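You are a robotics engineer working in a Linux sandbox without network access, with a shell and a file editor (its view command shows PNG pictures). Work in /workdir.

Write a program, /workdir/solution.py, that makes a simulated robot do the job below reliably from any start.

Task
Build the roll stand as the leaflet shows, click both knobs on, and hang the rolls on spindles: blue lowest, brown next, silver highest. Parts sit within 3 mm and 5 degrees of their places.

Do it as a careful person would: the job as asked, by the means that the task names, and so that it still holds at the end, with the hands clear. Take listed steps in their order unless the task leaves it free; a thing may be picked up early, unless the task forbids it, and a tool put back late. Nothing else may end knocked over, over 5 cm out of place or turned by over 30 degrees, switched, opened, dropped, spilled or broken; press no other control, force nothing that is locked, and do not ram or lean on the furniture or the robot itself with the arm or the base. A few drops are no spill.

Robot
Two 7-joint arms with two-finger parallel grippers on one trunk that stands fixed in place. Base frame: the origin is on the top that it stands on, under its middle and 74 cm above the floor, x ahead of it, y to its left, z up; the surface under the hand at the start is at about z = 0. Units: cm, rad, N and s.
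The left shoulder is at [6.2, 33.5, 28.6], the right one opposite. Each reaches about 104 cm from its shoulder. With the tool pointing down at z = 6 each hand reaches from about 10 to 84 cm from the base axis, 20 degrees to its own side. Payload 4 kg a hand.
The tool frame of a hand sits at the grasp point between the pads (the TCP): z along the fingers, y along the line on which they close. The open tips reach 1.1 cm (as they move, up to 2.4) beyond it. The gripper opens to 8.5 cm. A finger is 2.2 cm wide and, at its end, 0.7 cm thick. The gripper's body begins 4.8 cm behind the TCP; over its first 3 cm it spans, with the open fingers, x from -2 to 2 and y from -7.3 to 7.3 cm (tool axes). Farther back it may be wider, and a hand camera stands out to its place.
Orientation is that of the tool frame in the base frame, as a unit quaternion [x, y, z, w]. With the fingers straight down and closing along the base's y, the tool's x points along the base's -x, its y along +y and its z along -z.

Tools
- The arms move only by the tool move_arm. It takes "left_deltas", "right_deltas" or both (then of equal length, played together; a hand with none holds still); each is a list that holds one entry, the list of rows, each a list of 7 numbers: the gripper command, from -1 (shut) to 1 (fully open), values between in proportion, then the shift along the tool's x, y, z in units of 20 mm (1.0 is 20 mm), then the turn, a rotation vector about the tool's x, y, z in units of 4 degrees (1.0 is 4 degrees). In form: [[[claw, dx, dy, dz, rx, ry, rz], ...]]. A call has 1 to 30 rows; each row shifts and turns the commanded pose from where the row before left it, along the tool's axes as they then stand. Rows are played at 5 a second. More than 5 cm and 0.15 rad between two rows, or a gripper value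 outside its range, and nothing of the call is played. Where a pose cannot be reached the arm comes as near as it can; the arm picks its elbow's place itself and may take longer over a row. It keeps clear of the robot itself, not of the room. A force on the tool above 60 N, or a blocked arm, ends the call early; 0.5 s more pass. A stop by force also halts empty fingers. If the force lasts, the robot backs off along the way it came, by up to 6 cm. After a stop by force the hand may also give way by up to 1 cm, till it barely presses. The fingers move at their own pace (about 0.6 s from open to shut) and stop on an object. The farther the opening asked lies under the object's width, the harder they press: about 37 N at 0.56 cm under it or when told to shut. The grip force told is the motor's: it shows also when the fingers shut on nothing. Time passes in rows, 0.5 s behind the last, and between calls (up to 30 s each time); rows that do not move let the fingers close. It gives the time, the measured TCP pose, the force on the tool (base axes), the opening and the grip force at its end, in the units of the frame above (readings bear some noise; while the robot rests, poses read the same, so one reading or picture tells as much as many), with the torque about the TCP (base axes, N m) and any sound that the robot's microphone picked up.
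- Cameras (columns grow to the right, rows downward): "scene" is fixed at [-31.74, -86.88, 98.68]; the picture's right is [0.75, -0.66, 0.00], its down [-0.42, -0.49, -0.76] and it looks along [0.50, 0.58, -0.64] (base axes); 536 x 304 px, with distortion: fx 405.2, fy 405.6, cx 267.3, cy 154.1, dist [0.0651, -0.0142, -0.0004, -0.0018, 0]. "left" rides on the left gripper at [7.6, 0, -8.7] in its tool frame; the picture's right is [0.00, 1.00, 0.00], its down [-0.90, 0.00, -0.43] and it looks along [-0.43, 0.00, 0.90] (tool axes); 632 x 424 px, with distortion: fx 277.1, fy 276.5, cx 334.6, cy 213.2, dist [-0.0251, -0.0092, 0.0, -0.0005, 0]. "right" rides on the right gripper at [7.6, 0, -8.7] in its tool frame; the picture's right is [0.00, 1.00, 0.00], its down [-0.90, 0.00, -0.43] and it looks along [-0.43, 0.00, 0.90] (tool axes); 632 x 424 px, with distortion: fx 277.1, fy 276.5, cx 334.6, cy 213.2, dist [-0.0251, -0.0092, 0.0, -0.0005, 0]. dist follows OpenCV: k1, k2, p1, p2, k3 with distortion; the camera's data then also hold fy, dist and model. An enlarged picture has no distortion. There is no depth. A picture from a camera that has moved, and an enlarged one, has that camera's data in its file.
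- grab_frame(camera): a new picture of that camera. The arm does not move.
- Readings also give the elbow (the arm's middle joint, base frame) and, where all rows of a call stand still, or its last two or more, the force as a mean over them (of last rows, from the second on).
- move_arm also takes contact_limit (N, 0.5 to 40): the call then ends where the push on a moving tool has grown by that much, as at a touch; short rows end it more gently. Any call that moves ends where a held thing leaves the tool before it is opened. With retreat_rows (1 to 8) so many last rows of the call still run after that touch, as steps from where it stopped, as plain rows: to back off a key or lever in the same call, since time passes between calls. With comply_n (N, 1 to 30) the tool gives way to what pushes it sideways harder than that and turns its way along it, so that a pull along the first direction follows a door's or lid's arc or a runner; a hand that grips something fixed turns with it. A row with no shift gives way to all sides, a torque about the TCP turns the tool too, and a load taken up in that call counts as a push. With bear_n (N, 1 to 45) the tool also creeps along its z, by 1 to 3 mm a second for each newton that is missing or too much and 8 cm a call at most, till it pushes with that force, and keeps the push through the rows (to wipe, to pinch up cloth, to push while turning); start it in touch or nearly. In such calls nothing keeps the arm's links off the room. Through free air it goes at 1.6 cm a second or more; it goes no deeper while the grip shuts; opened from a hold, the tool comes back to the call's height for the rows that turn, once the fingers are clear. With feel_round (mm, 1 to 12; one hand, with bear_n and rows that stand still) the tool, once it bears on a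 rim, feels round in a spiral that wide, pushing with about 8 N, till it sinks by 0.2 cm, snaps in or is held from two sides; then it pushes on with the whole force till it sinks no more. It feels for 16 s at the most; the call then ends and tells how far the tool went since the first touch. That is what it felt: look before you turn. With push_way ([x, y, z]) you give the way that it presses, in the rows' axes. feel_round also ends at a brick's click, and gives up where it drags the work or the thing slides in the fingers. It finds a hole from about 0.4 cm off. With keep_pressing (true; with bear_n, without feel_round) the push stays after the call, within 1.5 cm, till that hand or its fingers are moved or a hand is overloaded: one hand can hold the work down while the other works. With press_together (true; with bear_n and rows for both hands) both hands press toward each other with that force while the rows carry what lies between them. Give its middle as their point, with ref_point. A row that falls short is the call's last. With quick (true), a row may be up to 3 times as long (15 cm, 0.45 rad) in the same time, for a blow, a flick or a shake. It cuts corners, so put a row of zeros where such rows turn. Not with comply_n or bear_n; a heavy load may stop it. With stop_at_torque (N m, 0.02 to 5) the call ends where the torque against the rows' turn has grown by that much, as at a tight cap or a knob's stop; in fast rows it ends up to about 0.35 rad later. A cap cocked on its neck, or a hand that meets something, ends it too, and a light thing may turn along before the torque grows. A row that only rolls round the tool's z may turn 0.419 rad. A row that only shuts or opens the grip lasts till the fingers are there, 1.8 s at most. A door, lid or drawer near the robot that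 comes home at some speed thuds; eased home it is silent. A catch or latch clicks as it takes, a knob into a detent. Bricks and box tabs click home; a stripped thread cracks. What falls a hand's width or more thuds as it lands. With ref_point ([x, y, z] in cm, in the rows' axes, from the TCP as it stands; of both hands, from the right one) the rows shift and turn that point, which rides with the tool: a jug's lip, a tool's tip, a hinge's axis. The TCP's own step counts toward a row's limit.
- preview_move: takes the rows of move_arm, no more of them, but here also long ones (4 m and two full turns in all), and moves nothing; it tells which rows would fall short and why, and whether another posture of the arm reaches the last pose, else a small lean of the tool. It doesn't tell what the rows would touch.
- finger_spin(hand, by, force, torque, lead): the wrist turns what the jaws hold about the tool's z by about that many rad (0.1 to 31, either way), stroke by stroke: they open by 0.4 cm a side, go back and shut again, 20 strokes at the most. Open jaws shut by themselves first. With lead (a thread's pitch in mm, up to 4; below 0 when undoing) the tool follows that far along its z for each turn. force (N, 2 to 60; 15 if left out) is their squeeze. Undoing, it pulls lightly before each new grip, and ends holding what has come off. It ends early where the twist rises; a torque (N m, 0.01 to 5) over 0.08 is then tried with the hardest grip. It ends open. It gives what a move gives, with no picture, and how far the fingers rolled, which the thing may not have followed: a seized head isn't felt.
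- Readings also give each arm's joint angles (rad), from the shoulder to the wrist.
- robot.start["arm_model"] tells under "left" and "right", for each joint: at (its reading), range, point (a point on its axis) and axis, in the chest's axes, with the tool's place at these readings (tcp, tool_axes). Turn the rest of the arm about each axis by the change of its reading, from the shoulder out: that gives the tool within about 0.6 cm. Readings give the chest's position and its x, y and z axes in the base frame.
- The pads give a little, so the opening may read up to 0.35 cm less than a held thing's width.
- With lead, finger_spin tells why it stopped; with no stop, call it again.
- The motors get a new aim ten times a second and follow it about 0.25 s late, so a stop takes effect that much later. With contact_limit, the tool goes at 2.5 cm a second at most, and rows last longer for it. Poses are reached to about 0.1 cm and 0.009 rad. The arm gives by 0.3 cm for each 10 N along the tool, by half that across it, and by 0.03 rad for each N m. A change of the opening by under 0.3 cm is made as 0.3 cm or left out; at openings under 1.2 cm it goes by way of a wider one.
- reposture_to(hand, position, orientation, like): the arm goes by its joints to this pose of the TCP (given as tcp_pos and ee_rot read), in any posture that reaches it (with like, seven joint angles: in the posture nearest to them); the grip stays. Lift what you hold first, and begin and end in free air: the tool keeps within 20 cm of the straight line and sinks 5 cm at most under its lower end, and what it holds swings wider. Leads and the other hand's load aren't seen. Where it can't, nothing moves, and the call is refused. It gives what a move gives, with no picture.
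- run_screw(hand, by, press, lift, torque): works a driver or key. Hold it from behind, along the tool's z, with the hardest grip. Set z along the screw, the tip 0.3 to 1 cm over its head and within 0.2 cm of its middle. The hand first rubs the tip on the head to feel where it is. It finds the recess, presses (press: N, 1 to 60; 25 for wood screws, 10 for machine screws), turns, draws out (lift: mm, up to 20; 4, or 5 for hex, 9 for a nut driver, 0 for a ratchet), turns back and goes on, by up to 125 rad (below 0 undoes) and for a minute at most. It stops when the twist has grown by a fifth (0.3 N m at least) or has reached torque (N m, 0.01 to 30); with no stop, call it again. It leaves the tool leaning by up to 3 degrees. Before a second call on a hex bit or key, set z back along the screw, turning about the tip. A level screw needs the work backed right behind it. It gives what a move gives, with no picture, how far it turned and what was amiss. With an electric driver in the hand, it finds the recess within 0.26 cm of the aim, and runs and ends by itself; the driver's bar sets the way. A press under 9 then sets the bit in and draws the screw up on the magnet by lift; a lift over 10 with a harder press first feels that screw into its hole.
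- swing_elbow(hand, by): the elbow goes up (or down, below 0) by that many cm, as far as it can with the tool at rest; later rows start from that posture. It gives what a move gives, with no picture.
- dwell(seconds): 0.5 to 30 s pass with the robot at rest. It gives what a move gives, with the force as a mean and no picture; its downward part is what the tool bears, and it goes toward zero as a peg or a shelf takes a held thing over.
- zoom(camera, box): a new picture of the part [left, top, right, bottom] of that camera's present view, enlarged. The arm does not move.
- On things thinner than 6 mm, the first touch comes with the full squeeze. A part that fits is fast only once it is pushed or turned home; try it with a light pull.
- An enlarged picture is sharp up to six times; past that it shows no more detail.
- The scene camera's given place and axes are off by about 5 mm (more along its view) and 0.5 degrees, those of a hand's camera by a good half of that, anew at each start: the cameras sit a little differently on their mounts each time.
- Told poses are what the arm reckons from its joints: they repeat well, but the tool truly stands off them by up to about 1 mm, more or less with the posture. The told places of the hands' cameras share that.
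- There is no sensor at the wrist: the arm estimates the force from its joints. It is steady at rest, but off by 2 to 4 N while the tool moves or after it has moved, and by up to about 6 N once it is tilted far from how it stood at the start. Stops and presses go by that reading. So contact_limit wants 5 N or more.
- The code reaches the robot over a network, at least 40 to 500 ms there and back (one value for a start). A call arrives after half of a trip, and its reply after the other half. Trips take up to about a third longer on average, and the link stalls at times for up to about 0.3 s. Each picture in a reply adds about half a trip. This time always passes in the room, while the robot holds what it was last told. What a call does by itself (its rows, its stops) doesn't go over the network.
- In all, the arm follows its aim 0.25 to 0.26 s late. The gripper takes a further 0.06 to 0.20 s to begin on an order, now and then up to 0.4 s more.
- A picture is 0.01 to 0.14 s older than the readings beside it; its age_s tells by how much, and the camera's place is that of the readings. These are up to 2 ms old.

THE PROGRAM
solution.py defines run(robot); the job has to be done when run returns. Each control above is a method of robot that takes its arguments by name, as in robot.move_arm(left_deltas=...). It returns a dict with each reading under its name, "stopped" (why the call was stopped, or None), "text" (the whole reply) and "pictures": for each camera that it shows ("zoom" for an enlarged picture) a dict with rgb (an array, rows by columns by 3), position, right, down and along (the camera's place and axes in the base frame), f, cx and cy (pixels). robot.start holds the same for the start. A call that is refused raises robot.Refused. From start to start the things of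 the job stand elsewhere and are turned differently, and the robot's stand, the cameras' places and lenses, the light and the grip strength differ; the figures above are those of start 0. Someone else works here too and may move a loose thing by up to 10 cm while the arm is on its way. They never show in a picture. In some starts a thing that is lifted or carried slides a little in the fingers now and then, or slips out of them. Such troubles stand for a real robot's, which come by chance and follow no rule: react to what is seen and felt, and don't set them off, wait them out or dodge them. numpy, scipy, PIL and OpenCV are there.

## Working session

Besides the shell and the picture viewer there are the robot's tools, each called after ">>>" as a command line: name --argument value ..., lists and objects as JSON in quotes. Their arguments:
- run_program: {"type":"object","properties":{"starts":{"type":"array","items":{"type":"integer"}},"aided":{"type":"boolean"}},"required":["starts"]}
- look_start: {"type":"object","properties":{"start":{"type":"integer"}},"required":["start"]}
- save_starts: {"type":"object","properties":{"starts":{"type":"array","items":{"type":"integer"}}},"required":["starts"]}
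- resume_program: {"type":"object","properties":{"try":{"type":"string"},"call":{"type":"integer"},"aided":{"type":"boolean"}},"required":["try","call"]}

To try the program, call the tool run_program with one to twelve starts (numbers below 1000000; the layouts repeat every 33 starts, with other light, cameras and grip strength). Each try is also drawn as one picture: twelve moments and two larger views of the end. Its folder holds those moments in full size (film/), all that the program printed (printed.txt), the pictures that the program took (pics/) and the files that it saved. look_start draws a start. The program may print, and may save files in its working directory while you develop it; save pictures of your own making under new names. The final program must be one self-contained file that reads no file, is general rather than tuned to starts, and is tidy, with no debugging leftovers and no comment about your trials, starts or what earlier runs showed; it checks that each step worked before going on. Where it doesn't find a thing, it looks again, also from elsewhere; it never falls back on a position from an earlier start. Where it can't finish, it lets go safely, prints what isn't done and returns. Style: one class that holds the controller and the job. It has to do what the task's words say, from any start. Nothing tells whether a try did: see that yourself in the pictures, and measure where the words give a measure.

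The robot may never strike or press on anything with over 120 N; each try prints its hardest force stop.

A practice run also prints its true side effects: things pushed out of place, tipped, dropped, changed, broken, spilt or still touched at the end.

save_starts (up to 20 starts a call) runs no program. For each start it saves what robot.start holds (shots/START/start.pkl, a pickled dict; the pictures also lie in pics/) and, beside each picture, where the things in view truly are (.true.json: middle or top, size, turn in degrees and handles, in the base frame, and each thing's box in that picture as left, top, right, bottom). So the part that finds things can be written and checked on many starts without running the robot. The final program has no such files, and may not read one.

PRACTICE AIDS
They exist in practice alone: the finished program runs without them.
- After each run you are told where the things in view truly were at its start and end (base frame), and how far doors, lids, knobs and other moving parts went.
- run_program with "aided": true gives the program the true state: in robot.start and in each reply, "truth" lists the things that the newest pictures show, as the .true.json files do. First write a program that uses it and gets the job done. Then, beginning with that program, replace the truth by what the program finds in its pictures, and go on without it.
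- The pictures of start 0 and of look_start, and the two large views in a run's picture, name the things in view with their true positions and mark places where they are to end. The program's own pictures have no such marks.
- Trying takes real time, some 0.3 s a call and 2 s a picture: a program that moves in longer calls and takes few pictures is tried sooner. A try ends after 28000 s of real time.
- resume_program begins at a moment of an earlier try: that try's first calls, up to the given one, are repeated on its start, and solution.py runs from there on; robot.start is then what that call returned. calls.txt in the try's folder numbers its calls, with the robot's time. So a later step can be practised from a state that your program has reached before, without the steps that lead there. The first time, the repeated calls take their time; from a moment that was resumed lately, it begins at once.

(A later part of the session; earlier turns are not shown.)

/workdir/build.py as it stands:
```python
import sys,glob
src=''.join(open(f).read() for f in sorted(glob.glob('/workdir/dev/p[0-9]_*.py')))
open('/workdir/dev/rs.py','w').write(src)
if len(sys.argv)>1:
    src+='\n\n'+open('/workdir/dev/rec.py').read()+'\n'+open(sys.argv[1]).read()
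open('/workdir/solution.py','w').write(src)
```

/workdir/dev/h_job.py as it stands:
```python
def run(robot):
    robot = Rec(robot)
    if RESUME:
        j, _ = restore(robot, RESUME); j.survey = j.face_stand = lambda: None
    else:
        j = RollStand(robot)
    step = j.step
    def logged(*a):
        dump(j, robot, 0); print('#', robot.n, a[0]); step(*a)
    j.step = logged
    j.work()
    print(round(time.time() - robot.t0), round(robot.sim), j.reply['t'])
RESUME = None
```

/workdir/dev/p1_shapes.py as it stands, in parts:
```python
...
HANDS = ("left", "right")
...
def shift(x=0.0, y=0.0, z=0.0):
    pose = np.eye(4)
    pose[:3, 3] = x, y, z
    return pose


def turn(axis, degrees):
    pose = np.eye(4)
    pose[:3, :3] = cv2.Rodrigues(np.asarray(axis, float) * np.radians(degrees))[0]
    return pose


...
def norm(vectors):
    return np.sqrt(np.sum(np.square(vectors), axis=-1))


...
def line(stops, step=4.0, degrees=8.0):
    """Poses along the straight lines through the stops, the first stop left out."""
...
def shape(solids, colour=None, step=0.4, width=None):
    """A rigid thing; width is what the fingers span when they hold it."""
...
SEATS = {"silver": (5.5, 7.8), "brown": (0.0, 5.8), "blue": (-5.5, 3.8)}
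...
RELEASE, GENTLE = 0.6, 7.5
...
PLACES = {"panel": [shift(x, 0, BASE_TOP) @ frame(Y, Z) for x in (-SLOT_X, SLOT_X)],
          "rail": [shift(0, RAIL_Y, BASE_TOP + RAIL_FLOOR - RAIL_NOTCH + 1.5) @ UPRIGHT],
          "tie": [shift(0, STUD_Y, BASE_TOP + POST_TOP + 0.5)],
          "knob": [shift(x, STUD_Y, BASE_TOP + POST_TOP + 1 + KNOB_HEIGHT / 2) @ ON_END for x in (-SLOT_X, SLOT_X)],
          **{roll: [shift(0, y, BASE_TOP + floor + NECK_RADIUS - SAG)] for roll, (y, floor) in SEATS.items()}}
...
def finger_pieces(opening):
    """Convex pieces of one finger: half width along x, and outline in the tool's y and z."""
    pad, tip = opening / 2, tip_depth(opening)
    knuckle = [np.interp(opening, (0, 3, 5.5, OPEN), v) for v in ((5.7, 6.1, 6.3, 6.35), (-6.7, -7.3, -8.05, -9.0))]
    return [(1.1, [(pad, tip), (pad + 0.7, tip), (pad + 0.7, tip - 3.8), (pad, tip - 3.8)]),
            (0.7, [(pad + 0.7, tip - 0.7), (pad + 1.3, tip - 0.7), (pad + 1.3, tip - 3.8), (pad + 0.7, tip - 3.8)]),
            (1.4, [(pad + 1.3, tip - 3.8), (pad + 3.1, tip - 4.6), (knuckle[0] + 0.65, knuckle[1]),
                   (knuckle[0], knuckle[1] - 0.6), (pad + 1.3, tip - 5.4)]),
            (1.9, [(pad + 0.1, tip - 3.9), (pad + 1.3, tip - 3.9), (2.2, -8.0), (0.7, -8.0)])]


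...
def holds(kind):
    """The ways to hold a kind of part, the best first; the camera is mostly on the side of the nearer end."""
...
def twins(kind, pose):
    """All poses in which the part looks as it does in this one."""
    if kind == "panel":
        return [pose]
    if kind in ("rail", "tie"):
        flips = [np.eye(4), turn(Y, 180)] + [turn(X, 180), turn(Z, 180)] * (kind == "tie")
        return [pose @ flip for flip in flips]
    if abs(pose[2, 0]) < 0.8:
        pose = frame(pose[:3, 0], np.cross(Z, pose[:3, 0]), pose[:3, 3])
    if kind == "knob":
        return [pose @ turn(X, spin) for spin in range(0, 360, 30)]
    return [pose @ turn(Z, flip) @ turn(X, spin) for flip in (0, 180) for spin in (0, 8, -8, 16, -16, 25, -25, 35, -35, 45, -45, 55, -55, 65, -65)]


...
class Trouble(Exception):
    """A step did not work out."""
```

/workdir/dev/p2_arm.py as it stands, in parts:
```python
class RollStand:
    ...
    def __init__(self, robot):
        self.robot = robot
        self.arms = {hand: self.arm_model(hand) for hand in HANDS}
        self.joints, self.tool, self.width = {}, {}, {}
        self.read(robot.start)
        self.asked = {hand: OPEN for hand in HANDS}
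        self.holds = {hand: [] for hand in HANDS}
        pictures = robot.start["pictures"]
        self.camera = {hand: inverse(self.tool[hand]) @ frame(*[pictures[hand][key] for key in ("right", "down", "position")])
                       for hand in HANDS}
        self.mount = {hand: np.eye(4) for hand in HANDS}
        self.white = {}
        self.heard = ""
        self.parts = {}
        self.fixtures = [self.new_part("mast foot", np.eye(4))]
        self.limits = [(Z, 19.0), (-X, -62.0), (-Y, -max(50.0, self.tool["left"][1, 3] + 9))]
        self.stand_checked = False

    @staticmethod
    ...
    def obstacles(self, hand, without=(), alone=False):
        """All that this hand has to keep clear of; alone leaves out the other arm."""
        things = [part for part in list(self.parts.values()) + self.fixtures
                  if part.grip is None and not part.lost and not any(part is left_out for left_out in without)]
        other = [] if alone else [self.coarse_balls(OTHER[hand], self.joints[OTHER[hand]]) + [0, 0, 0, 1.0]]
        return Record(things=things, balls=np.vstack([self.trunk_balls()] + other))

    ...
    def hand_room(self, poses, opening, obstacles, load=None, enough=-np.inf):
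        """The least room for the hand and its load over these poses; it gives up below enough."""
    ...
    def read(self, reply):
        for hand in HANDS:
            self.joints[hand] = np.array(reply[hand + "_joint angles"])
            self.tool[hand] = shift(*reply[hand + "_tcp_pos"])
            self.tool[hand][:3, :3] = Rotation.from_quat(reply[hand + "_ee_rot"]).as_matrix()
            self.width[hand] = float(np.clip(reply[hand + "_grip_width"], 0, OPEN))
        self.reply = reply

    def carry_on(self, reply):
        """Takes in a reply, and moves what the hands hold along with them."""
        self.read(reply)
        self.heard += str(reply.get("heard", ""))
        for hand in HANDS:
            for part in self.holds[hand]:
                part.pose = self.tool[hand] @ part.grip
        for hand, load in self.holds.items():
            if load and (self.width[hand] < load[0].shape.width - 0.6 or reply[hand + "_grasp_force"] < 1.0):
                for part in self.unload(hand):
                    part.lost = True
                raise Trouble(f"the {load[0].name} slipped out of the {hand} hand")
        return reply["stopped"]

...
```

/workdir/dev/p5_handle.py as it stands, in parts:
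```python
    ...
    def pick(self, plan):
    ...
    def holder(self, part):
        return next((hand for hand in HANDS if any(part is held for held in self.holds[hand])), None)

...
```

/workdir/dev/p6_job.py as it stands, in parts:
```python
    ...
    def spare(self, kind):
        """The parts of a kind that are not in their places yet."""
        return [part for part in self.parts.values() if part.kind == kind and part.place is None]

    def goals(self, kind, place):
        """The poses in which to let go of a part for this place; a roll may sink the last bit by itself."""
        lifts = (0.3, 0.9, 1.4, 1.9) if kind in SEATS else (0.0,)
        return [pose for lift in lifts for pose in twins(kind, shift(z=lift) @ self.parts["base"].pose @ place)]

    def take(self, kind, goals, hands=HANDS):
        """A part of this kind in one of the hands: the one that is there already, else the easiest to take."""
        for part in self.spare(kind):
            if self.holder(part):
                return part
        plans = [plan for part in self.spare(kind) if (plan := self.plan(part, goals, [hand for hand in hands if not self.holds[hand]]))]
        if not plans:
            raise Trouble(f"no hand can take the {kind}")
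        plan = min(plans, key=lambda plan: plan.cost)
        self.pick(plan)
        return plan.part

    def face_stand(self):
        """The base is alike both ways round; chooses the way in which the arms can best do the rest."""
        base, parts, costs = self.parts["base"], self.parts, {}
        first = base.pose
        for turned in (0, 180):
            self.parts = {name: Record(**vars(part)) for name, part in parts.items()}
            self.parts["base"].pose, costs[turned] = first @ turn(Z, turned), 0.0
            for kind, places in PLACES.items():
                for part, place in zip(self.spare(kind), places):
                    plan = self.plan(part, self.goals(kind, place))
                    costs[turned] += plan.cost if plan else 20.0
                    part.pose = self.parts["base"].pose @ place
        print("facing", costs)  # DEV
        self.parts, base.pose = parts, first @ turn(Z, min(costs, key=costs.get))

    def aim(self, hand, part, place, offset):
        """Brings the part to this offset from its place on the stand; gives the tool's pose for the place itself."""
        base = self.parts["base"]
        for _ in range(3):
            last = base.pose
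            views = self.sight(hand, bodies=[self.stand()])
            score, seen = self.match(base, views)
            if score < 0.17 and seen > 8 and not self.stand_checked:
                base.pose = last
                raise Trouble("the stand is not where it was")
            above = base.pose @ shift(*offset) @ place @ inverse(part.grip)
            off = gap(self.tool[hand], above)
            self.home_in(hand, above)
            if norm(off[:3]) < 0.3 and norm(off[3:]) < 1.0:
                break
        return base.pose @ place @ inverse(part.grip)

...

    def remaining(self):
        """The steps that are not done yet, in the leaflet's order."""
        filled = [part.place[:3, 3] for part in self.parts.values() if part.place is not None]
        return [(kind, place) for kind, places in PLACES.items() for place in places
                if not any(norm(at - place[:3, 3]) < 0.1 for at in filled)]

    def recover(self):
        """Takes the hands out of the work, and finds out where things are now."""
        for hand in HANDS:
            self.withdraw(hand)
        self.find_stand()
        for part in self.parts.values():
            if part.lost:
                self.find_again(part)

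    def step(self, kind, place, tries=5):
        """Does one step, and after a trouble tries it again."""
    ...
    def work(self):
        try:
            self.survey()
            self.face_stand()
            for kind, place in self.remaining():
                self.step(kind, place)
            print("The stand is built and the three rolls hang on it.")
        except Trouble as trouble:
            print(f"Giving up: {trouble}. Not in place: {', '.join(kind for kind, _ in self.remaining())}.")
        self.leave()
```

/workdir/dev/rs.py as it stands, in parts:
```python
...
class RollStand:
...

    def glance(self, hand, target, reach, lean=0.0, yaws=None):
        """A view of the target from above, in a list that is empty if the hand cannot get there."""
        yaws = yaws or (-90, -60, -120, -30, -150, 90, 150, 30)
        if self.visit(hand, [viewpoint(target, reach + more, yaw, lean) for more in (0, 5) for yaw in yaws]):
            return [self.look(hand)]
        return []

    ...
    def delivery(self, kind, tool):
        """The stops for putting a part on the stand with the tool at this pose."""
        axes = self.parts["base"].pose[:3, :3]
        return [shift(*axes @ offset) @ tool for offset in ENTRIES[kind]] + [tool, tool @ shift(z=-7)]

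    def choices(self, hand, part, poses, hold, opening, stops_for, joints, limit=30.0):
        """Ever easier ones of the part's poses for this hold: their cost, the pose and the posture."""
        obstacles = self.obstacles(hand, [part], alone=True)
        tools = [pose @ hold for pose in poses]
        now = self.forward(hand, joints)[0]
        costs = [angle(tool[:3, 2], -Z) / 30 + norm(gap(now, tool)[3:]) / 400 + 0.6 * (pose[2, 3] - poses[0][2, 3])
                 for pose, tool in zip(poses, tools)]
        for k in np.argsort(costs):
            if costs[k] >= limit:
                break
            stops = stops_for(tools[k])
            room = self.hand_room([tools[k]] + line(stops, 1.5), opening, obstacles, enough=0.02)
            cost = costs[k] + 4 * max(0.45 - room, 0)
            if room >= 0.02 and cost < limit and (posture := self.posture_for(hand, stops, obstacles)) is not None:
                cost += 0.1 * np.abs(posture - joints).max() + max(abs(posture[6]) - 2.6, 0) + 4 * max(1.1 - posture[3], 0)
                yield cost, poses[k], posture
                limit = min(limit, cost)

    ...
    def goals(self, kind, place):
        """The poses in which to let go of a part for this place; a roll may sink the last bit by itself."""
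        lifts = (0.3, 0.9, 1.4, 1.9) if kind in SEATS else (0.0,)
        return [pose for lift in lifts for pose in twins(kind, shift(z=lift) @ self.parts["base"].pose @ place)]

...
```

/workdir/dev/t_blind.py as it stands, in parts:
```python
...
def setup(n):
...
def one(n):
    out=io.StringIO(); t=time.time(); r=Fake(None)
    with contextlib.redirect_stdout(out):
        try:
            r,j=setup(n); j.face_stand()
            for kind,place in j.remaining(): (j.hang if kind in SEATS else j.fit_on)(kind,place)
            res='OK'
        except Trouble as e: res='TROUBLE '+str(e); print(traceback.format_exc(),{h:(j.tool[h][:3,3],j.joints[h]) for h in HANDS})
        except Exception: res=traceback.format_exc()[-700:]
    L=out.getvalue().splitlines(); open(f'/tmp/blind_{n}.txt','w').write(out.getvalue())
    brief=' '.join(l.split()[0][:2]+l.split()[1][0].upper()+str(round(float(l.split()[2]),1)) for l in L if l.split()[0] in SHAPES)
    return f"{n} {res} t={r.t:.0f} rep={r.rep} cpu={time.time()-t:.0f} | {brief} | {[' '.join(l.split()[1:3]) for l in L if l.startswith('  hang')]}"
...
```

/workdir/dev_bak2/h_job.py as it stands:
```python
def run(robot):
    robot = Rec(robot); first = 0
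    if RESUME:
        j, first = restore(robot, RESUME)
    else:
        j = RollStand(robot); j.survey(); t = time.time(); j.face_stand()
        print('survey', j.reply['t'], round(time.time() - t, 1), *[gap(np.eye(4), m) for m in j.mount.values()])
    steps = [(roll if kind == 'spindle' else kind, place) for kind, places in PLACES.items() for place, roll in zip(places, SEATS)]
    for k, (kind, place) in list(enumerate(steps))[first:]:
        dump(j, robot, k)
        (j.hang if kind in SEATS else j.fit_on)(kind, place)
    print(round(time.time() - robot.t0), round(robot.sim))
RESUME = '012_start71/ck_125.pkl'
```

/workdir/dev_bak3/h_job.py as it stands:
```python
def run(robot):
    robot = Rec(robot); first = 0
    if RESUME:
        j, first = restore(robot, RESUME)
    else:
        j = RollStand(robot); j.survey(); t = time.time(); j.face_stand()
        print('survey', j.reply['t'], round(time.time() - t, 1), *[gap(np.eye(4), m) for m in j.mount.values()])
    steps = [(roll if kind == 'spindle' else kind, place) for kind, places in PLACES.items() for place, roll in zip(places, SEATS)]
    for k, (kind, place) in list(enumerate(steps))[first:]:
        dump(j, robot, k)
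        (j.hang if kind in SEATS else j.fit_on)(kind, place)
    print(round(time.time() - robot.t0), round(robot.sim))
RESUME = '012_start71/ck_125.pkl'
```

```bash
cd /workdir; cat > dev/ed.py <<'EOF'
def sub(path, old, new, count=1):
    path='/workdir/dev/'+path
    s=open(path).read(); assert s.count(old)>=1, (path, old); open(path,'w').write(s.replace(old,new,count))
def cut(path, start, end, new):
    path='/workdir/dev/'+path
    s=open(path).read(); a=s.index(start); b=s.index(end,a) if end else len(s); open(path,'w').write(s[:a]+new+s[b:])
P1,P2,P3,P4,P5,P6='p1_shapes.py','p2_arm.py','p3_vision.py','p4_survey.py','p5_handle.py','p6_job.py'
EOF
cd dev; python3 - <<'EOF'
from ed import *
cut(P6,'    def take(','    def aim(','''    def take(self, kind, goals, hands=HANDS):
        """A part of this kind in one of the hands: the one that is there already, else the easiest to take.

        A panel that no hand can bring straight to its slot goes there by way of the other slot.
        """
        for part in self.spare(kind):
            if self.holder(part):
                return part
        free = [hand for hand in hands if not self.holds[hand]]
        for parts in (self.spare(kind), [part for part in self.parts.values() if part.kind == kind == "panel" and part.place is not None]):
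            if plans := [plan for part in parts if (plan := self.plan(part, goals, free))]:
                plan = min(plans, key=lambda plan: plan.cost)
                self.pick(plan)
                return plan.part
        raise Trouble(f"no hand can take the {kind}")

    def face_stand(self):
        """The base is alike both ways round; chooses the way in which the arms can best do the rest."""
        base, parts, ways = self.parts["base"], self.parts, []
        for pose in (base.pose, base.pose @ turn(Z, 180)):
            self.parts = {name: Record(**vars(part)) for name, part in parts.items()}
            self.parts["base"].pose, costs = pose, []
            for kind, places in PLACES.items():
                for part, place in zip(self.spare(kind), places):
                    plan = self.plan(part, self.goals(kind, place))
                    costs.append(plan.cost if plan else 8.0 if kind == "panel" else 20.0)
                    part.pose = pose @ place
            ways.append((costs, pose))
        print("facing", *[np.round(costs, 1) for costs, _ in ways])  # DEV
        self.parts, (costs, base.pose) = parts, min(ways, key=lambda way: sum(way[0]))
        if costs[0] > costs[1]:
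            self.steps[:2] = self.steps[1::-1]

''')
cut(P6,'    def remaining(','    def recover(','''    def remaining(self):
        """The steps that are not done yet, in the leaflet's order."""
        filled = [part.place[:3, 3] for part in self.parts.values() if part.place is not None]
        return [(kind, place) for kind, place in self.steps if not any(norm(at - place[:3, 3]) < 0.1 for at in filled)]

''')
sub(P6,'''            for kind, place in self.remaining():
                self.step(kind, place)
''','''            for _ in range(len(self.steps) + 2):
                if self.remaining():
                    self.step(*self.remaining()[0])
            if self.remaining():
                raise Trouble("the panels cannot both be brought to their slots")
''')
sub(P2,'''        self.stand_checked = False
''','''        self.steps = [(kind, place) for kind, places in PLACES.items() for place in places]
        self.stand_checked = False
''')
sub(P5,'''        part.lost = True
        if score <''','''        part.lost, part.place = True, None
        if score <''')
sub('t_blind.py',"            for kind,place in j.remaining(): (j.hang if kind in SEATS else j.fit_on)(kind,place)",
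"            for _ in range(12):\n                for kind,place in j.remaining()[:1]: (j.hang if kind in SEATS else j.fit_on)(kind,place)")
EOF
cd ..; python3 build.py dev/h_job.py; cd dev; OMP_NUM_THREADS=1 timeout 550 python3 t_blind.py 6 0 1 2
```

```text
6 lf.overview(hand))
                                                                                           ~~~~~~~~~~~~~^^^^^^
  File "/workdir/dev/rs.py", line 1529, in overview
    return self.glance(hand, moved(base, 8 * Z), 28, 25, heading(base[:3, 1]) + np.array([0, 30, -30, 60, -60, 90, -90]))
           ~~~~~~~~~~~^^^^^^^^^^^^^^^^^^^^^^^^^^^^^^^^^^^^^^^^^^^^^^^^^^^^^^^^^^^^^^^^^^^^^^^^^^^^^^^^^^^^^^^^^^^^^^^^^^^
  File "/workdir/dev/rs.py", line 1192, in glance
    yaws = yaws or (-90, -60, -120, -30, -150, 90, 150, 30)
           ^^^^^^^^^^^^^^^^^^^^^^^^^^^^^^^^^^^^^^^^^^^^^^^^
ValueError: The truth value of an array with more than one element is ambiguous. Use a.any() or a.all()
 t=278 rep=4 cpu=45 | paL0.9 paR1.0 paL0.7 raL0.6 tiR0.6 knL0.6 knL0.5 siL4.1 spR1.5 | ['55.0 0.3']
0 lf.overview(hand))
                                                                                           ~~~~~~~~~~~~~^^^^^^
  File "/workdir/dev/rs.py", line 1529, in overview
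    return self.glance(hand, moved(base, 8 * Z), 28, 25, heading(base[:3, 1]) + np.array([0, 30, -30, 60, -60, 90, -90]))
           ~~~~~~~~~~~^^^^^^^^^^^^^^^^^^^^^^^^^^^^^^^^^^^^^^^^^^^^^^^^^^^^^^^^^^^^^^^^^^^^^^^^^^^^^^^^^^^^^^^^^^^^^^^^^^^
  File "/workdir/dev/rs.py", line 1192, in glance
    yaws = yaws or (-90, -60, -120, -30, -150, 90, 150, 30)
           ^^^^^^^^^^^^^^^^^^^^^^^^^^^^^^^^^^^^^^^^^^^^^^^^
ValueError: The truth value of an array with more than one element is ambiguous. Use a.any() or a.all()
 t=273 rep=3 cpu=59 | paL1.3 paL1.2 raR0.7 tiR0.7 knR0.6 knL3.4 siR3.5 spL1.8 | ['55.0 0.3']
1 lf.overview(hand))
                                                                                           ~~~~~~~~~~~~~^^^^^^
  File "/workdir/dev/rs.py", line 1529, in overview
    return self.glance(hand, moved(base, 8 * Z), 28, 25, heading(base[:3, 1]) + np.array([0, 30, -30, 60, -60, 90, -90]))
           ~~~~~~~~~~~^^^^^^^^^^^^^^^^^^^^^^^^^^^^^^^^^^^^^^^^^^^^^^^^^^^^^^^^^^^^^^^^^^^^^^^^^^^^^^^^^^^^^^^^^^^^^^^^^^^
  File "/workdir/dev/rs.py", line 1192, in glance
    yaws = yaws or (-90, -60, -120, -30, -150, 90, 150, 30)
           ^^^^^^^^^^^^^^^^^^^^^^^^^^^^^^^^^^^^^^^^^^^^^^^^
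ValueError: The truth value of an array with more than one element is ambiguous. Use a.any() or a.all()
 t=246 rep=3 cpu=44 | paL1.4 paL2.8 raR0.8 tiR0.2 knR0.5 knL0.9 siL3.3 spR1.2 | ['65.0 0.3']
2 lf.overview(hand))
                                                                                           ~~~~~~~~~~~~~^^^^^^
  File "/workdir/dev/rs.py", line 1529, in overview
    return self.glance(hand, moved(base, 8 * Z), 28, 25, heading(base[:3, 1]) + np.array([0, 30, -30, 60, -60, 90, -90]))
           ~~~~~~~~~~~^^^^^^^^^^^^^^^^^^^^^^^^^^^^^^^^^^^^^^^^^^^^^^^^^^^^^^^^^^^^^^^^^^^^^^^^^^^^^^^^^^^^^^^^^^^^^^^^^^^
  File "/workdir/dev/rs.py", line 1192, in glance
    yaws = yaws or (-90, -60, -120, -30, -150, 90, 150, 30)
           ^^^^^^^^^^^^^^^^^^^^^^^^^^^^^^^^^^^^^^^^^^^^^^^^
ValueError: The truth value of an array with more than one element is ambiguous. Use a.any() or a.all()
 t=250 rep=0 cpu=47 | paL1.5 paL1.4 raR0.5 tiR0.5 knL0.6 knL2.9 siL4.8 spR1.2 | ['55.0 0.3']
```

```bash
cd /workdir/dev; python3 - <<'EOF'
from ed import *
sub(P4,'def glance(self, hand, target, reach, lean=0.0, yaws=None):','def glance(self, hand, target, reach, lean=0.0, yaws=(-90, -60, -120, -30, -150, 90, 150, 30)):')
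sub(P4,'''        yaws = yaws or (-90, -60, -120, -30, -150, 90, 150, 30)
''','')
EOF
cd ..; python3 build.py dev/h_job.py; cd dev; cat > t_dbg.py <<'EOF'
from t_blind import *
r,j=setup(1); base=j.parts['base']; base.pose=shift(40,0,0)@turn(Z,-90)
j.limits=j.limits[:1]
for kind,places in PLACES.items():
    for part,place in zip(j.spare(kind),places):
        if kind in SEATS:
            ob=j.obstacles('left',[part],alone=True)
            for cost,hold,op in holds(kind):
                if abs(hold[0,2])>.01: continue
                print(kind,cost)
                for lift in (0.3,0.9,1.4,1.9):
                    row=[]
                    for spin in range(-25,70,5):
                        tool=shift(z=lift)@base.pose@place@turn(X,spin)@hold
                        row.append('%5.1f'%j.hand_room([tool]+line(j.delivery(kind,tool),1.0),part.shape.width+RELEASE,ob))
                    print(lift,*row)
        part.pose=base.pose@place; part.place=place
print('   ',*['%5d'%s for s in range(-25,70,5)])
EOF
python3 t_dbg.py
```

```text
silver 0.0
0.3  -1.4  -1.0  -0.8  -0.8  -0.8  -0.8  -0.8  -0.8  -0.7  -0.7  -0.7  -0.5  -0.5  -0.3  -0.2  -0.1   0.1   0.2   0.4
0.9  -0.8  -0.8  -0.8  -0.8  -0.8  -0.7  -0.8  -0.7  -0.6  -0.5  -0.5  -0.4  -0.4  -0.4  -0.3  -0.1   0.1   0.2   0.4
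1.4  -0.8  -0.8  -0.8  -0.8  -0.7  -0.8  -0.8  -0.6  -0.8  -0.4  -0.5  -0.6  -0.4  -0.3  -0.3  -0.1   0.1   0.2   0.4
1.9  -0.8  -0.8  -0.8  -0.8  -0.8  -0.7  -0.8  -0.7  -0.6  -0.6  -0.5  -0.5  -0.5  -0.4  -0.3  -0.1   0.1   0.2   0.4
silver 0.6
0.3  -1.0  -0.8  -0.8  -0.8  -0.8  -0.8  -0.8  -0.7  -0.8  -0.6  -0.5  -0.5  -0.3  -0.1   0.1   0.2   0.4   0.6   0.8
0.9  -0.8  -0.8  -0.8  -0.8  -0.8  -0.8  -0.8  -0.6  -0.7  -0.5  -0.5  -0.5  -0.3  -0.1   0.1   0.2   0.4   0.6   0.8
1.4  -0.7  -0.8  -0.8  -0.8  -0.8  -0.8  -0.7  -0.6  -0.5  -0.5  -0.5  -0.3  -0.3  -0.1   0.1   0.2   0.4   0.6   0.8
1.9  -0.8  -0.8  -0.8  -0.7  -0.8  -0.8  -0.6  -0.5  -0.6  -0.4  -0.5  -0.5  -0.3  -0.1   0.1   0.2   0.4   0.6   0.8
brown 0.0
0.3  -1.1  -0.8  -0.8  -0.5  -0.5  -0.1  -0.1  -0.0   0.0   0.1   0.2   0.4   0.6   0.8   0.9   0.8   0.1  -0.4  -0.6
0.9  -0.9  -0.7  -0.6  -0.5  -0.2  -0.1  -0.1  -0.0   0.0   0.1   0.2   0.5   0.6   0.8   0.9   1.1   0.7   0.2  -0.6
1.4  -0.8  -0.8  -0.7  -0.3  -0.2  -0.1  -0.0  -0.0   0.0   0.2   0.4   0.6   0.7   0.8   1.0   1.2   1.1   0.6  -0.1
1.9  -0.7  -0.8  -0.4  -0.2  -0.1  -0.1  -0.1   0.0   0.1   0.4   0.5   0.7   0.8   1.0   1.2   1.5   1.6   0.9   0.4
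brown 0.6
0.3  -1.1  -0.8  -0.8  -0.5  -0.3  -0.1  -0.0   0.0   0.1   0.2   0.4   0.6   0.8   0.9   1.1   0.9   0.3  -0.2  -0.7
0.9  -0.9  -0.8  -0.7  -0.3  -0.2  -0.1  -0.0   0.0   0.1   0.3   0.5   0.7   0.9   1.0   1.2   1.3   0.8   0.2  -0.5
1.4  -0.8  -0.8  -0.5  -0.3  -0.2  -0.1  -0.0   0.1   0.2   0.5   0.7   0.8   0.9   1.1   1.4   1.6   1.2   0.7   0.0
1.9  -0.8  -0.8  -0.5  -0.2  -0.2  -0.1   0.0   0.2   0.4   0.7   0.8   0.9   1.1   1.4   1.6   1.9   1.7   1.1   0.4
blue 0.0
0.3  -0.7  -0.7  -0.7  -0.7  -0.6  -0.5  -0.5  -0.5  -0.5  -0.6  -0.6  -0.5  -0.6  -0.6  -0.6  -0.6  -0.6  -0.6  -1.3
0.9  -0.7  -0.7  -0.7  -0.7  -0.5  -0.4  -0.4  -0.4  -0.4  -0.4  -0.4  -0.5  -0.5  -0.6  -0.6  -0.6  -0.6  -0.6  -1.3
1.4  -0.7  -0.6  -0.7  -0.5  -0.5  -0.4  -0.4  -0.4  -0.3  -0.3  -0.3  -0.2  -0.4  -0.5  -0.5  -0.6  -0.5  -0.6  -1.2
1.9  -0.6  -0.7  -0.5  -0.5  -0.4  -0.4  -0.4  -0.3  -0.2   0.1  -0.2  -0.2  -0.0  -0.3  -0.3  -0.4  -0.5  -0.6  -1.0
blue 0.6
0.3  -0.7  -0.7  -0.7  -0.7  -0.6  -0.4  -0.4  -0.5  -0.6  -0.5  -0.5  -0.5  -0.6  -0.5  -0.6  -0.6  -0.6  -0.6  -1.7
0.9  -0.7  -0.7  -0.7  -0.6  -0.5  -0.4  -0.4  -0.3  -0.3  -0.4  -0.5  -0.4  -0.6  -0.5  -0.6  -0.5  -0.6  -0.6  -1.6
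1.4  -0.7  -0.7  -0.6  -0.5  -0.5  -0.4  -0.4  -0.3  -0.1  -0.0  -0.3  -0.4  -0.2  -0.5  -0.6  -0.5  -0.5  -0.6  -1.5
1.9  -0.7  -0.6  -0.5  -0.5  -0.5  -0.4  -0.3  -0.2   0.1   0.3   0.1  -0.2  -0.2  -0.1  -0.3  -0.4  -0.5  -0.6  -1.3
      -25   -20   -15   -10    -5     0     5    10    15    20    25    30    35    40    45    50    55    60    65
```

```bash
cd /workdir/dev; python3 - <<'EOF'
from ed import *
sub(P5,'''            room = self.hand_room([tools[k]] + line(stops, 1.5), opening, obstacles, enough=0.02)
''','''            room = self.hand_room([tools[k]] + line([tools[k], tools[k] @ shift(z=-7)], 1.0), opening, obstacles, enough=0.02)
            if room >= 0.02:
                room = min(room, self.hand_room(line(stops, 1.2), part.shape.width, obstacles, enough=0.02))
''')
s=open('t_dbg.py').read()
s=s.replace("row.append('%5.1f'%j.hand_room([tool]+line(j.delivery(kind,tool),1.0),part.shape.width+RELEASE,ob))","row.append('%4.1f/%4.1f'%(j.hand_room(line(j.delivery(kind,tool),.5),part.shape.width,ob),j.hand_room([tool]+line([tool,tool@shift(z=-7)],.5),part.shape.width+RELEASE,ob)))").replace("range(-25,70,5)","range(0,70,5)").replace("'%5d'","'%9d'")
open('t_dbg.py','w').write(s)
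EOF
cd ..; python3 build.py dev/h_job.py; cd dev; python3 t_dbg.py
```

```text
silver 0.0
0.3 -0.8/-0.8 -0.8/-0.8 -0.8/-0.8 -0.7/-0.7 -0.8/-0.7 -0.5/-0.7 -0.3/-0.2 -0.3/ 0.3 -0.2/ 0.7  0.0/ 1.2  0.1/ 1.6  0.1/ 1.6  0.3/ 1.7  0.5/ 1.7
0.9 -0.8/-0.8 -0.7/-0.8 -0.8/-0.7 -0.8/-0.6 -0.5/-0.4 -0.5/-0.1 -0.4/ 0.2 -0.3/ 0.6 -0.2/ 1.0 -0.0/ 1.1  0.1/ 1.1  0.1/ 1.2  0.3/ 1.2  0.5/ 1.2
1.4 -0.8/-0.8 -0.7/-0.8 -0.7/-0.6 -0.5/-0.8 -0.6/-0.4 -0.5/ 0.0 -0.4/ 0.4 -0.3/ 0.5 -0.2/ 0.6 -0.0/ 0.7  0.1/ 0.8  0.1/ 0.8  0.3/ 0.8  0.5/ 0.9
1.9 -0.8/-0.8 -0.7/-0.8 -0.6/-0.7 -0.5/-0.4 -0.6/-0.2 -0.6/ 0.0 -0.4/ 0.1 -0.3/ 0.3 -0.2/ 0.3 -0.0/ 0.4  0.1/ 0.4  0.1/ 0.4  0.3/ 0.5  0.5/ 0.8
silver 0.6
0.3 -0.8/-0.8 -0.7/-0.8 -0.8/-0.7 -0.7/-0.8 -0.7/-0.6 -0.3/-0.3 -0.3/ 0.1 -0.1/ 0.6  0.1/ 1.0  0.2/ 1.4  0.4/ 1.6  0.5/ 1.6  0.7/ 1.7  0.8/ 1.7
0.9 -0.8/-0.8 -0.8/-0.8 -0.8/-0.6 -0.5/-0.7 -0.5/-0.2 -0.4/ 0.2 -0.3/ 0.5 -0.1/ 0.8  0.1/ 1.0  0.2/ 1.1  0.4/ 1.1  0.5/ 1.2  0.7/ 1.3  0.8/ 1.3
1.4 -0.8/-0.8 -0.7/-0.7 -0.7/-0.6 -0.5/-0.4 -0.5/-0.1 -0.4/ 0.2 -0.3/ 0.4 -0.1/ 0.5  0.1/ 0.6  0.2/ 0.7  0.4/ 0.8  0.5/ 0.8  0.7/ 1.0  0.8/ 1.1
1.9 -0.8/-0.8 -0.7/-0.6 -0.5/-0.5 -0.5/-0.3 -0.5/-0.1 -0.4/ 0.0 -0.3/ 0.2 -0.1/ 0.3  0.1/ 0.3  0.2/ 0.4  0.4/ 0.4  0.5/ 0.6  0.7/ 0.8  0.8/ 1.0
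brown 0.0
0.3 -0.1/-0.1  0.2/ 0.1  0.2/ 0.1  0.2/ 0.1  0.4/ 0.1  0.5/ 0.2  0.6/ 0.4  0.7/ 0.6  0.9/ 0.8  1.0/ 0.9  0.9/ 0.8  0.3/ 0.1 -0.4/-0.4 -0.8/-0.6
0.9  0.2/-0.1  0.2/ 0.0  0.2/ 0.0  0.2/ 0.0  0.4/ 0.1  0.5/ 0.2  0.6/ 0.5  0.8/ 0.6  0.9/ 0.8  1.0/ 0.9  1.1/ 1.1  0.8/ 0.7  0.3/ 0.2 -0.4/-0.6
1.4  0.2/-0.1  0.2/-0.0  0.2/-0.0  0.2/ 0.0  0.4/ 0.2  0.6/ 0.4  0.8/ 0.6  0.8/ 0.7  0.9/ 0.8  1.1/ 1.0  1.2/ 1.2  1.3/ 1.1  0.7/ 0.6 -0.0/-0.1
1.9  0.2/-0.1  0.2/-0.1  0.2/ 0.0  0.4/ 0.1  0.5/ 0.4  0.7/ 0.5  0.8/ 0.7  0.9/ 0.8  1.0/ 1.0  1.2/ 1.2  1.4/ 1.5  1.7/ 1.6  1.1/ 0.9  0.5/ 0.4
brown 0.6
0.3  0.2/-0.1  0.2/ 0.1  0.3/ 0.1  0.4/ 0.1  0.5/ 0.2  0.6/ 0.4  0.8/ 0.6  0.9/ 0.8  1.1/ 0.9  1.2/ 1.1  1.1/ 0.9  0.4/ 0.3 -0.1/-0.2 -0.7/-0.7
0.9  0.2/-0.1  0.2/-0.0  0.3/ 0.0  0.4/ 0.1  0.5/ 0.3  0.7/ 0.5  0.9/ 0.7  1.0/ 0.9  1.1/ 1.0  1.3/ 1.2  1.5/ 1.3  0.9/ 0.8  0.3/ 0.2 -0.4/-0.5
1.4  0.2/-0.1  0.2/-0.0  0.3/ 0.1  0.4/ 0.2  0.6/ 0.5  0.8/ 0.7  0.9/ 0.8  1.0/ 0.9  1.2/ 1.1  1.4/ 1.4  1.6/ 1.6  1.4/ 1.2  0.7/ 0.7  0.2/ 0.0
1.9  0.2/-0.1  0.2/ 0.0  0.4/ 0.2  0.6/ 0.4  0.8/ 0.7  0.9/ 0.8  1.0/ 0.9  1.2/ 1.1  1.4/ 1.4  1.6/ 1.6  1.8/ 1.9  1.9/ 1.7  1.2/ 1.1  0.6/ 0.4
blue 0.0
0.3 -0.5/-0.5 -0.3/-0.5 -0.3/-0.5 -0.3/-0.5 -0.3/-0.6 -0.5/-0.6 -0.5/-0.5 -0.6/-0.6 -0.6/-0.6 -0.6/-0.6 -0.6/-0.6 -0.6/-0.6 -0.8/-0.6 -1.3/-1.3
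0.9 -0.1/-0.4 -0.1/-0.3 -0.2/-0.4 -0.2/-0.4 -0.2/-0.5 -0.3/-0.5 -0.3/-0.5 -0.4/-0.6 -0.5/-0.6 -0.6/-0.6 -0.6/-0.6 -0.6/-0.6 -0.6/-0.6 -1.3/-1.3
1.4 -0.1/-0.4 -0.1/-0.4 -0.0/-0.4 -0.1/-0.3 -0.1/-0.3 -0.1/-0.3 -0.2/-0.3 -0.2/-0.4 -0.3/-0.5 -0.4/-0.5 -0.5/-0.6 -0.6/-0.6 -0.6/-0.6 -1.2/-1.2
1.9 -0.1/-0.4 -0.1/-0.4 -0.0/-0.3  0.1/-0.2  0.1/ 0.1  0.1/-0.2  0.1/-0.2  0.0/-0.2  0.0/-0.3 -0.1/-0.3 -0.2/-0.4 -0.3/-0.5 -0.4/-0.6 -1.0/-1.0
blue 0.6
0.3 -0.1/-0.4 -0.3/-0.3 -0.3/-0.5 -0.3/-0.6 -0.4/-0.6 -0.4/-0.5 -0.6/-0.6 -0.6/-0.6 -0.6/-0.6 -0.6/-0.6 -0.6/-0.6 -0.6/-0.6 -0.6/-0.6 -1.7/-1.7
0.9 -0.1/-0.4 -0.0/-0.3  0.0/-0.3 -0.2/-0.3 -0.2/-0.4 -0.2/-0.5 -0.3/-0.5 -0.3/-0.6 -0.5/-0.5 -0.5/-0.6 -0.6/-0.6 -0.6/-0.6 -0.6/-0.6 -1.6/-1.6
1.4 -0.1/-0.4 -0.0/-0.4  0.0/-0.3  0.1/-0.1 -0.0/-0.0 -0.0/-0.3 -0.2/-0.4 -0.2/-0.3 -0.2/-0.5 -0.3/-0.6 -0.4/-0.6 -0.6/-0.6 -0.6/-0.6 -1.5/-1.5
1.9 -0.1/-0.4 -0.0/-0.3  0.1/-0.2  0.2/ 0.1  0.5/ 0.3  0.2/ 0.1  0.1/-0.2  0.1/-0.2  0.0/-0.2 -0.1/-0.3 -0.2/-0.4 -0.3/-0.5 -0.4/-0.6 -1.3/-1.3
            0         5        10        15        20        25        30        35        40        45        50        55        60        65
```

```bash
cd /workdir/dev; python3 - <<'EOF'
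from ed import *
sub(P1,"(pad + 1.3, tip - 0.7), (pad + 1.3, tip - 3.8), (pad + 0.7, tip - 3.8)]),","(pad + 1.3, tip - 0.7), (pad + 2.8, tip - 4.2), (pad + 0.7, tip - 3.8)]),")
sub(P1,'''    return [pose @ turn(Z, flip) @ turn(X, spin) for flip in (0, 180) for spin in (0, 8, -8, 16, -16, 25, -25, 35, -35, 45, -45, 55, -55, 65, -65)]''',
'''    spins = [0] + [side * spin for spin in (8, 14, 20, 27, 35, 45, 54, 62, 70) for side in (1, -1)]
    return [pose @ turn(Z, flip) @ turn(X, spin) for flip in (0, 180) for spin in spins]''')
sub(P6,"(0.3, 0.9, 1.4, 1.9)","(0.3, 1.0, 1.7, 2.2)")
s=open('t_dbg.py').read().replace("(0.3,0.9,1.4,1.9)","(0.3,1.0,1.7,2.2)").replace("range(0,70,5)","(0,8,14,20,27,35,45,54,62,70)")
open('t_dbg.py','w').write(s)
EOF
cd ..; python3 build.py dev/h_job.py; cd dev; python3 t_dbg.py;  OMP_NUM_THREADS=1 timeout 550 python3 t_blind.py 0 1 2 5
```

```text
silver 0.0
0.3 -0.8/-0.8 -0.8/-0.7 -0.7/-0.8 -0.8/-0.7 -0.5/-0.5 -0.3/ 0.1  0.0/ 0.7  0.1/ 1.1  0.4/ 1.4  0.6/ 1.3
1.0 -0.8/-0.8 -0.7/-0.7 -0.7/-0.7 -0.5/-0.5 -0.5/-0.5 -0.3/-0.0 -0.0/ 0.5  0.1/ 0.8  0.4/ 1.1  0.6/ 1.2
1.7 -0.7/-0.8 -0.7/-0.8 -0.6/-0.5 -0.6/-0.6 -0.5/-0.5 -0.3/-0.2 -0.0/ 0.2  0.1/ 0.5  0.4/ 0.7  0.6/ 0.9
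2.2 -0.7/-0.8 -0.6/-0.6 -0.6/-0.6 -0.6/-0.6 -0.5/-0.4 -0.3/-0.2 -0.0/ 0.0  0.1/ 0.3  0.4/ 0.6  0.6/ 0.7
silver 0.6
0.3 -0.8/-0.8 -0.7/-0.8 -0.7/-0.7 -0.7/-0.6 -0.4/-0.4 -0.1/ 0.3  0.2/ 0.9  0.5/ 1.3  0.7/ 1.6  0.9/ 1.4
1.0 -0.8/-0.8 -0.8/-0.7 -0.6/-0.7 -0.6/-0.5 -0.4/-0.4 -0.1/ 0.1  0.2/ 0.7  0.5/ 1.0  0.7/ 1.2  0.9/ 1.5
1.7 -0.8/-0.7 -0.6/-0.7 -0.5/-0.6 -0.5/-0.5 -0.4/-0.3 -0.1/ 0.0  0.2/ 0.4  0.5/ 0.6  0.7/ 0.9  0.9/ 1.2
2.2 -0.7/-0.6 -0.6/-0.6 -0.5/-0.5 -0.5/-0.5 -0.4/-0.5 -0.1/-0.1  0.2/ 0.1  0.5/ 0.6  0.7/ 0.8  0.9/ 0.9
brown 0.0
0.3 -0.3/-0.3 -0.2/-0.3  0.1/-0.2  0.3/ 0.1  0.5/ 0.2  0.7/ 0.6  1.0/ 0.9  0.4/ 0.2 -0.5/-0.7 -0.6/-0.8
1.0 -0.3/-0.3 -0.0/-0.3  0.2/-0.0  0.4/ 0.1  0.5/ 0.4  0.8/ 0.6  1.0/ 0.9  1.0/ 0.9  0.0/-0.0 -0.6/-0.8
1.7 -0.2/-0.3  0.1/-0.1  0.3/ 0.1  0.5/ 0.3  0.7/ 0.5  0.9/ 0.8  1.1/ 1.1  1.5/ 1.6  0.7/ 0.6 -0.5/-0.4
2.2  0.1/-0.2  0.2/ 0.1  0.4/ 0.2  0.7/ 0.5  0.8/ 0.7  1.0/ 0.9  1.4/ 1.4  1.8/ 1.9  1.2/ 1.0  0.0/-0.1
brown 0.6
0.3 -0.3/-0.3 -0.1/-0.3  0.2/ 0.0  0.5/ 0.2  0.7/ 0.5  0.9/ 0.8  1.2/ 1.1  0.6/ 0.5 -0.5/-0.6 -0.6/-0.7
1.0 -0.3/-0.3  0.1/-0.1  0.4/ 0.1  0.5/ 0.3  0.8/ 0.7  1.0/ 0.9  1.3/ 1.2  1.2/ 1.0  0.2/-0.0 -0.6/-0.7
1.7  0.0/-0.2  0.3/ 0.1  0.5/ 0.3  0.7/ 0.6  0.9/ 0.8  1.1/ 1.0  1.5/ 1.5  1.8/ 1.6  0.7/ 0.7 -0.4/-0.5
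2.2  0.2/-0.0  0.5/ 0.2  0.7/ 0.6  0.9/ 0.7  1.0/ 0.9  1.3/ 1.3  1.7/ 1.8  2.2/ 2.1  1.2/ 1.1  0.2/ 0.0
blue 0.0
0.3 -0.5/-0.5 -0.5/-0.5 -0.5/-0.6 -0.6/-0.6 -0.5/-0.6 -0.6/-0.6 -0.6/-0.6 -0.6/-0.6 -0.8/-0.7 -3.2/-3.2
1.0 -0.5/-0.5 -0.4/-0.5 -0.3/-0.4 -0.2/-0.5 -0.5/-0.6 -0.6/-0.6 -0.6/-0.6 -0.6/-0.6 -0.6/-0.6 -2.9/-2.9
1.7 -0.5/-0.5 -0.2/-0.4 -0.0/-0.3  0.0/-0.2 -0.0/-0.3 -0.3/-0.5 -0.6/-0.6 -0.5/-0.6 -0.6/-0.6 -2.5/-2.5
2.2 -0.3/-0.5 -0.0/-0.3  0.1/-0.1  0.3/ 0.1  0.2/-0.0  0.1/-0.1 -0.2/-0.3 -0.5/-0.5 -0.6/-0.6 -2.5/-2.5
blue 0.6
0.3 -0.5/-0.5 -0.4/-0.5 -0.4/-0.5 -0.5/-0.6 -0.5/-0.5 -0.6/-0.6 -0.6/-0.6 -0.6/-0.6 -0.6/-0.6 -3.5/-3.5
1.0 -0.5/-0.5 -0.2/-0.5 -0.1/-0.2 -0.3/-0.4 -0.3/-0.5 -0.6/-0.6 -0.6/-0.6 -0.6/-0.6 -0.6/-0.6 -3.2/-3.2
1.7 -0.3/-0.5  0.0/-0.3  0.1/-0.0  0.2/ 0.2  0.0/-0.2 -0.0/-0.3 -0.4/-0.6 -0.6/-0.6 -0.5/-0.6 -2.8/-2.8
2.2 -0.1/-0.4  0.1/-0.1  0.4/ 0.2  0.6/ 0.4  0.4/ 0.3  0.1/-0.1 -0.2/-0.3 -0.6/-0.6 -0.5/-0.5 -2.8/-2.8
            0         8        14        20        27        35        45        54        62        70
0 OK t=415 rep=3 cpu=100 | paL1.8 paL1.2 raR0.7 tiR0.9 knR1.0 knL3.8 siR3.0 spL2.1 brL2.1 spR1.8 blL3.0 spR1.7 | ['54.0 0.3', '27.0 0.3', '20.0 2.2']
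1 OK t=398 rep=5 cpu=83 | paL1.6 paL2.8 raR0.8 tiR0.4 knR0.8 knL1.2 siL3.4 spR1.6 brL1.6 spR1.6 blL3.1 spR1.8 | ['54.0 0.3', '35.0 0.3', '20.0 2.2']
2 OK t=402 rep=2 cpu=85 | paL1.9 paL1.4 raR0.5 tiR0.7 knL0.9 knL3.0 siL3.9 spR1.7 brL1.7 spR1.7 blL3.1 spR1.9 | ['54.0 0.3', '35.0 0.3', '20.0 2.2']
5 OK t=390 rep=3 cpu=76 | paL1.6 paL1.2 raR0.9 tiR0.6 knR0.9 knL1.0 siL3.1 spR1.7 brL1.6 spR1.7 blL3.0 spR1.9 | ['54.0 0.3', '35.0 0.3', '20.0 2.2']
```

```bash
cd /workdir/dev; python3 - <<'EOF'
from ed import *
cut(P5,"            room = self.hand_room([tools[k]] + line([tools[k]","            cost = costs[k] + 4",'''            room = self.hand_room([tools[k]] + line([tools[k], tools[k] @ shift(z=-7)], 1.0), opening, obstacles, enough=least)
            if room >= least:
                room = min(room, self.hand_room(line(stops, 1.2), part.shape.width, obstacles, enough=least))
''')
sub(P5,"if room >= 0.02 and cost < limit","if room >= least and cost < limit")
sub(P5,'''        obstacles = self.obstacles(hand, [part], alone=True)
''','''        obstacles, least = self.obstacles(hand, [part], alone=True), -0.2 if part.kind in SEATS else 0.02
''')
sub(P6,"(0.3, 1.0, 1.7, 2.2)","(0.3, 1.0, 1.7, 2.2, 2.5)")
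EOF
cd ..; python3 build.py dev/h_job.py; (for i in 1 2 3 4 5 6; do sleep 60; top -bn1 | head -12 | tail -6; done > /tmp/top.txt 2>&1 &)
```

```text
(no output)
```

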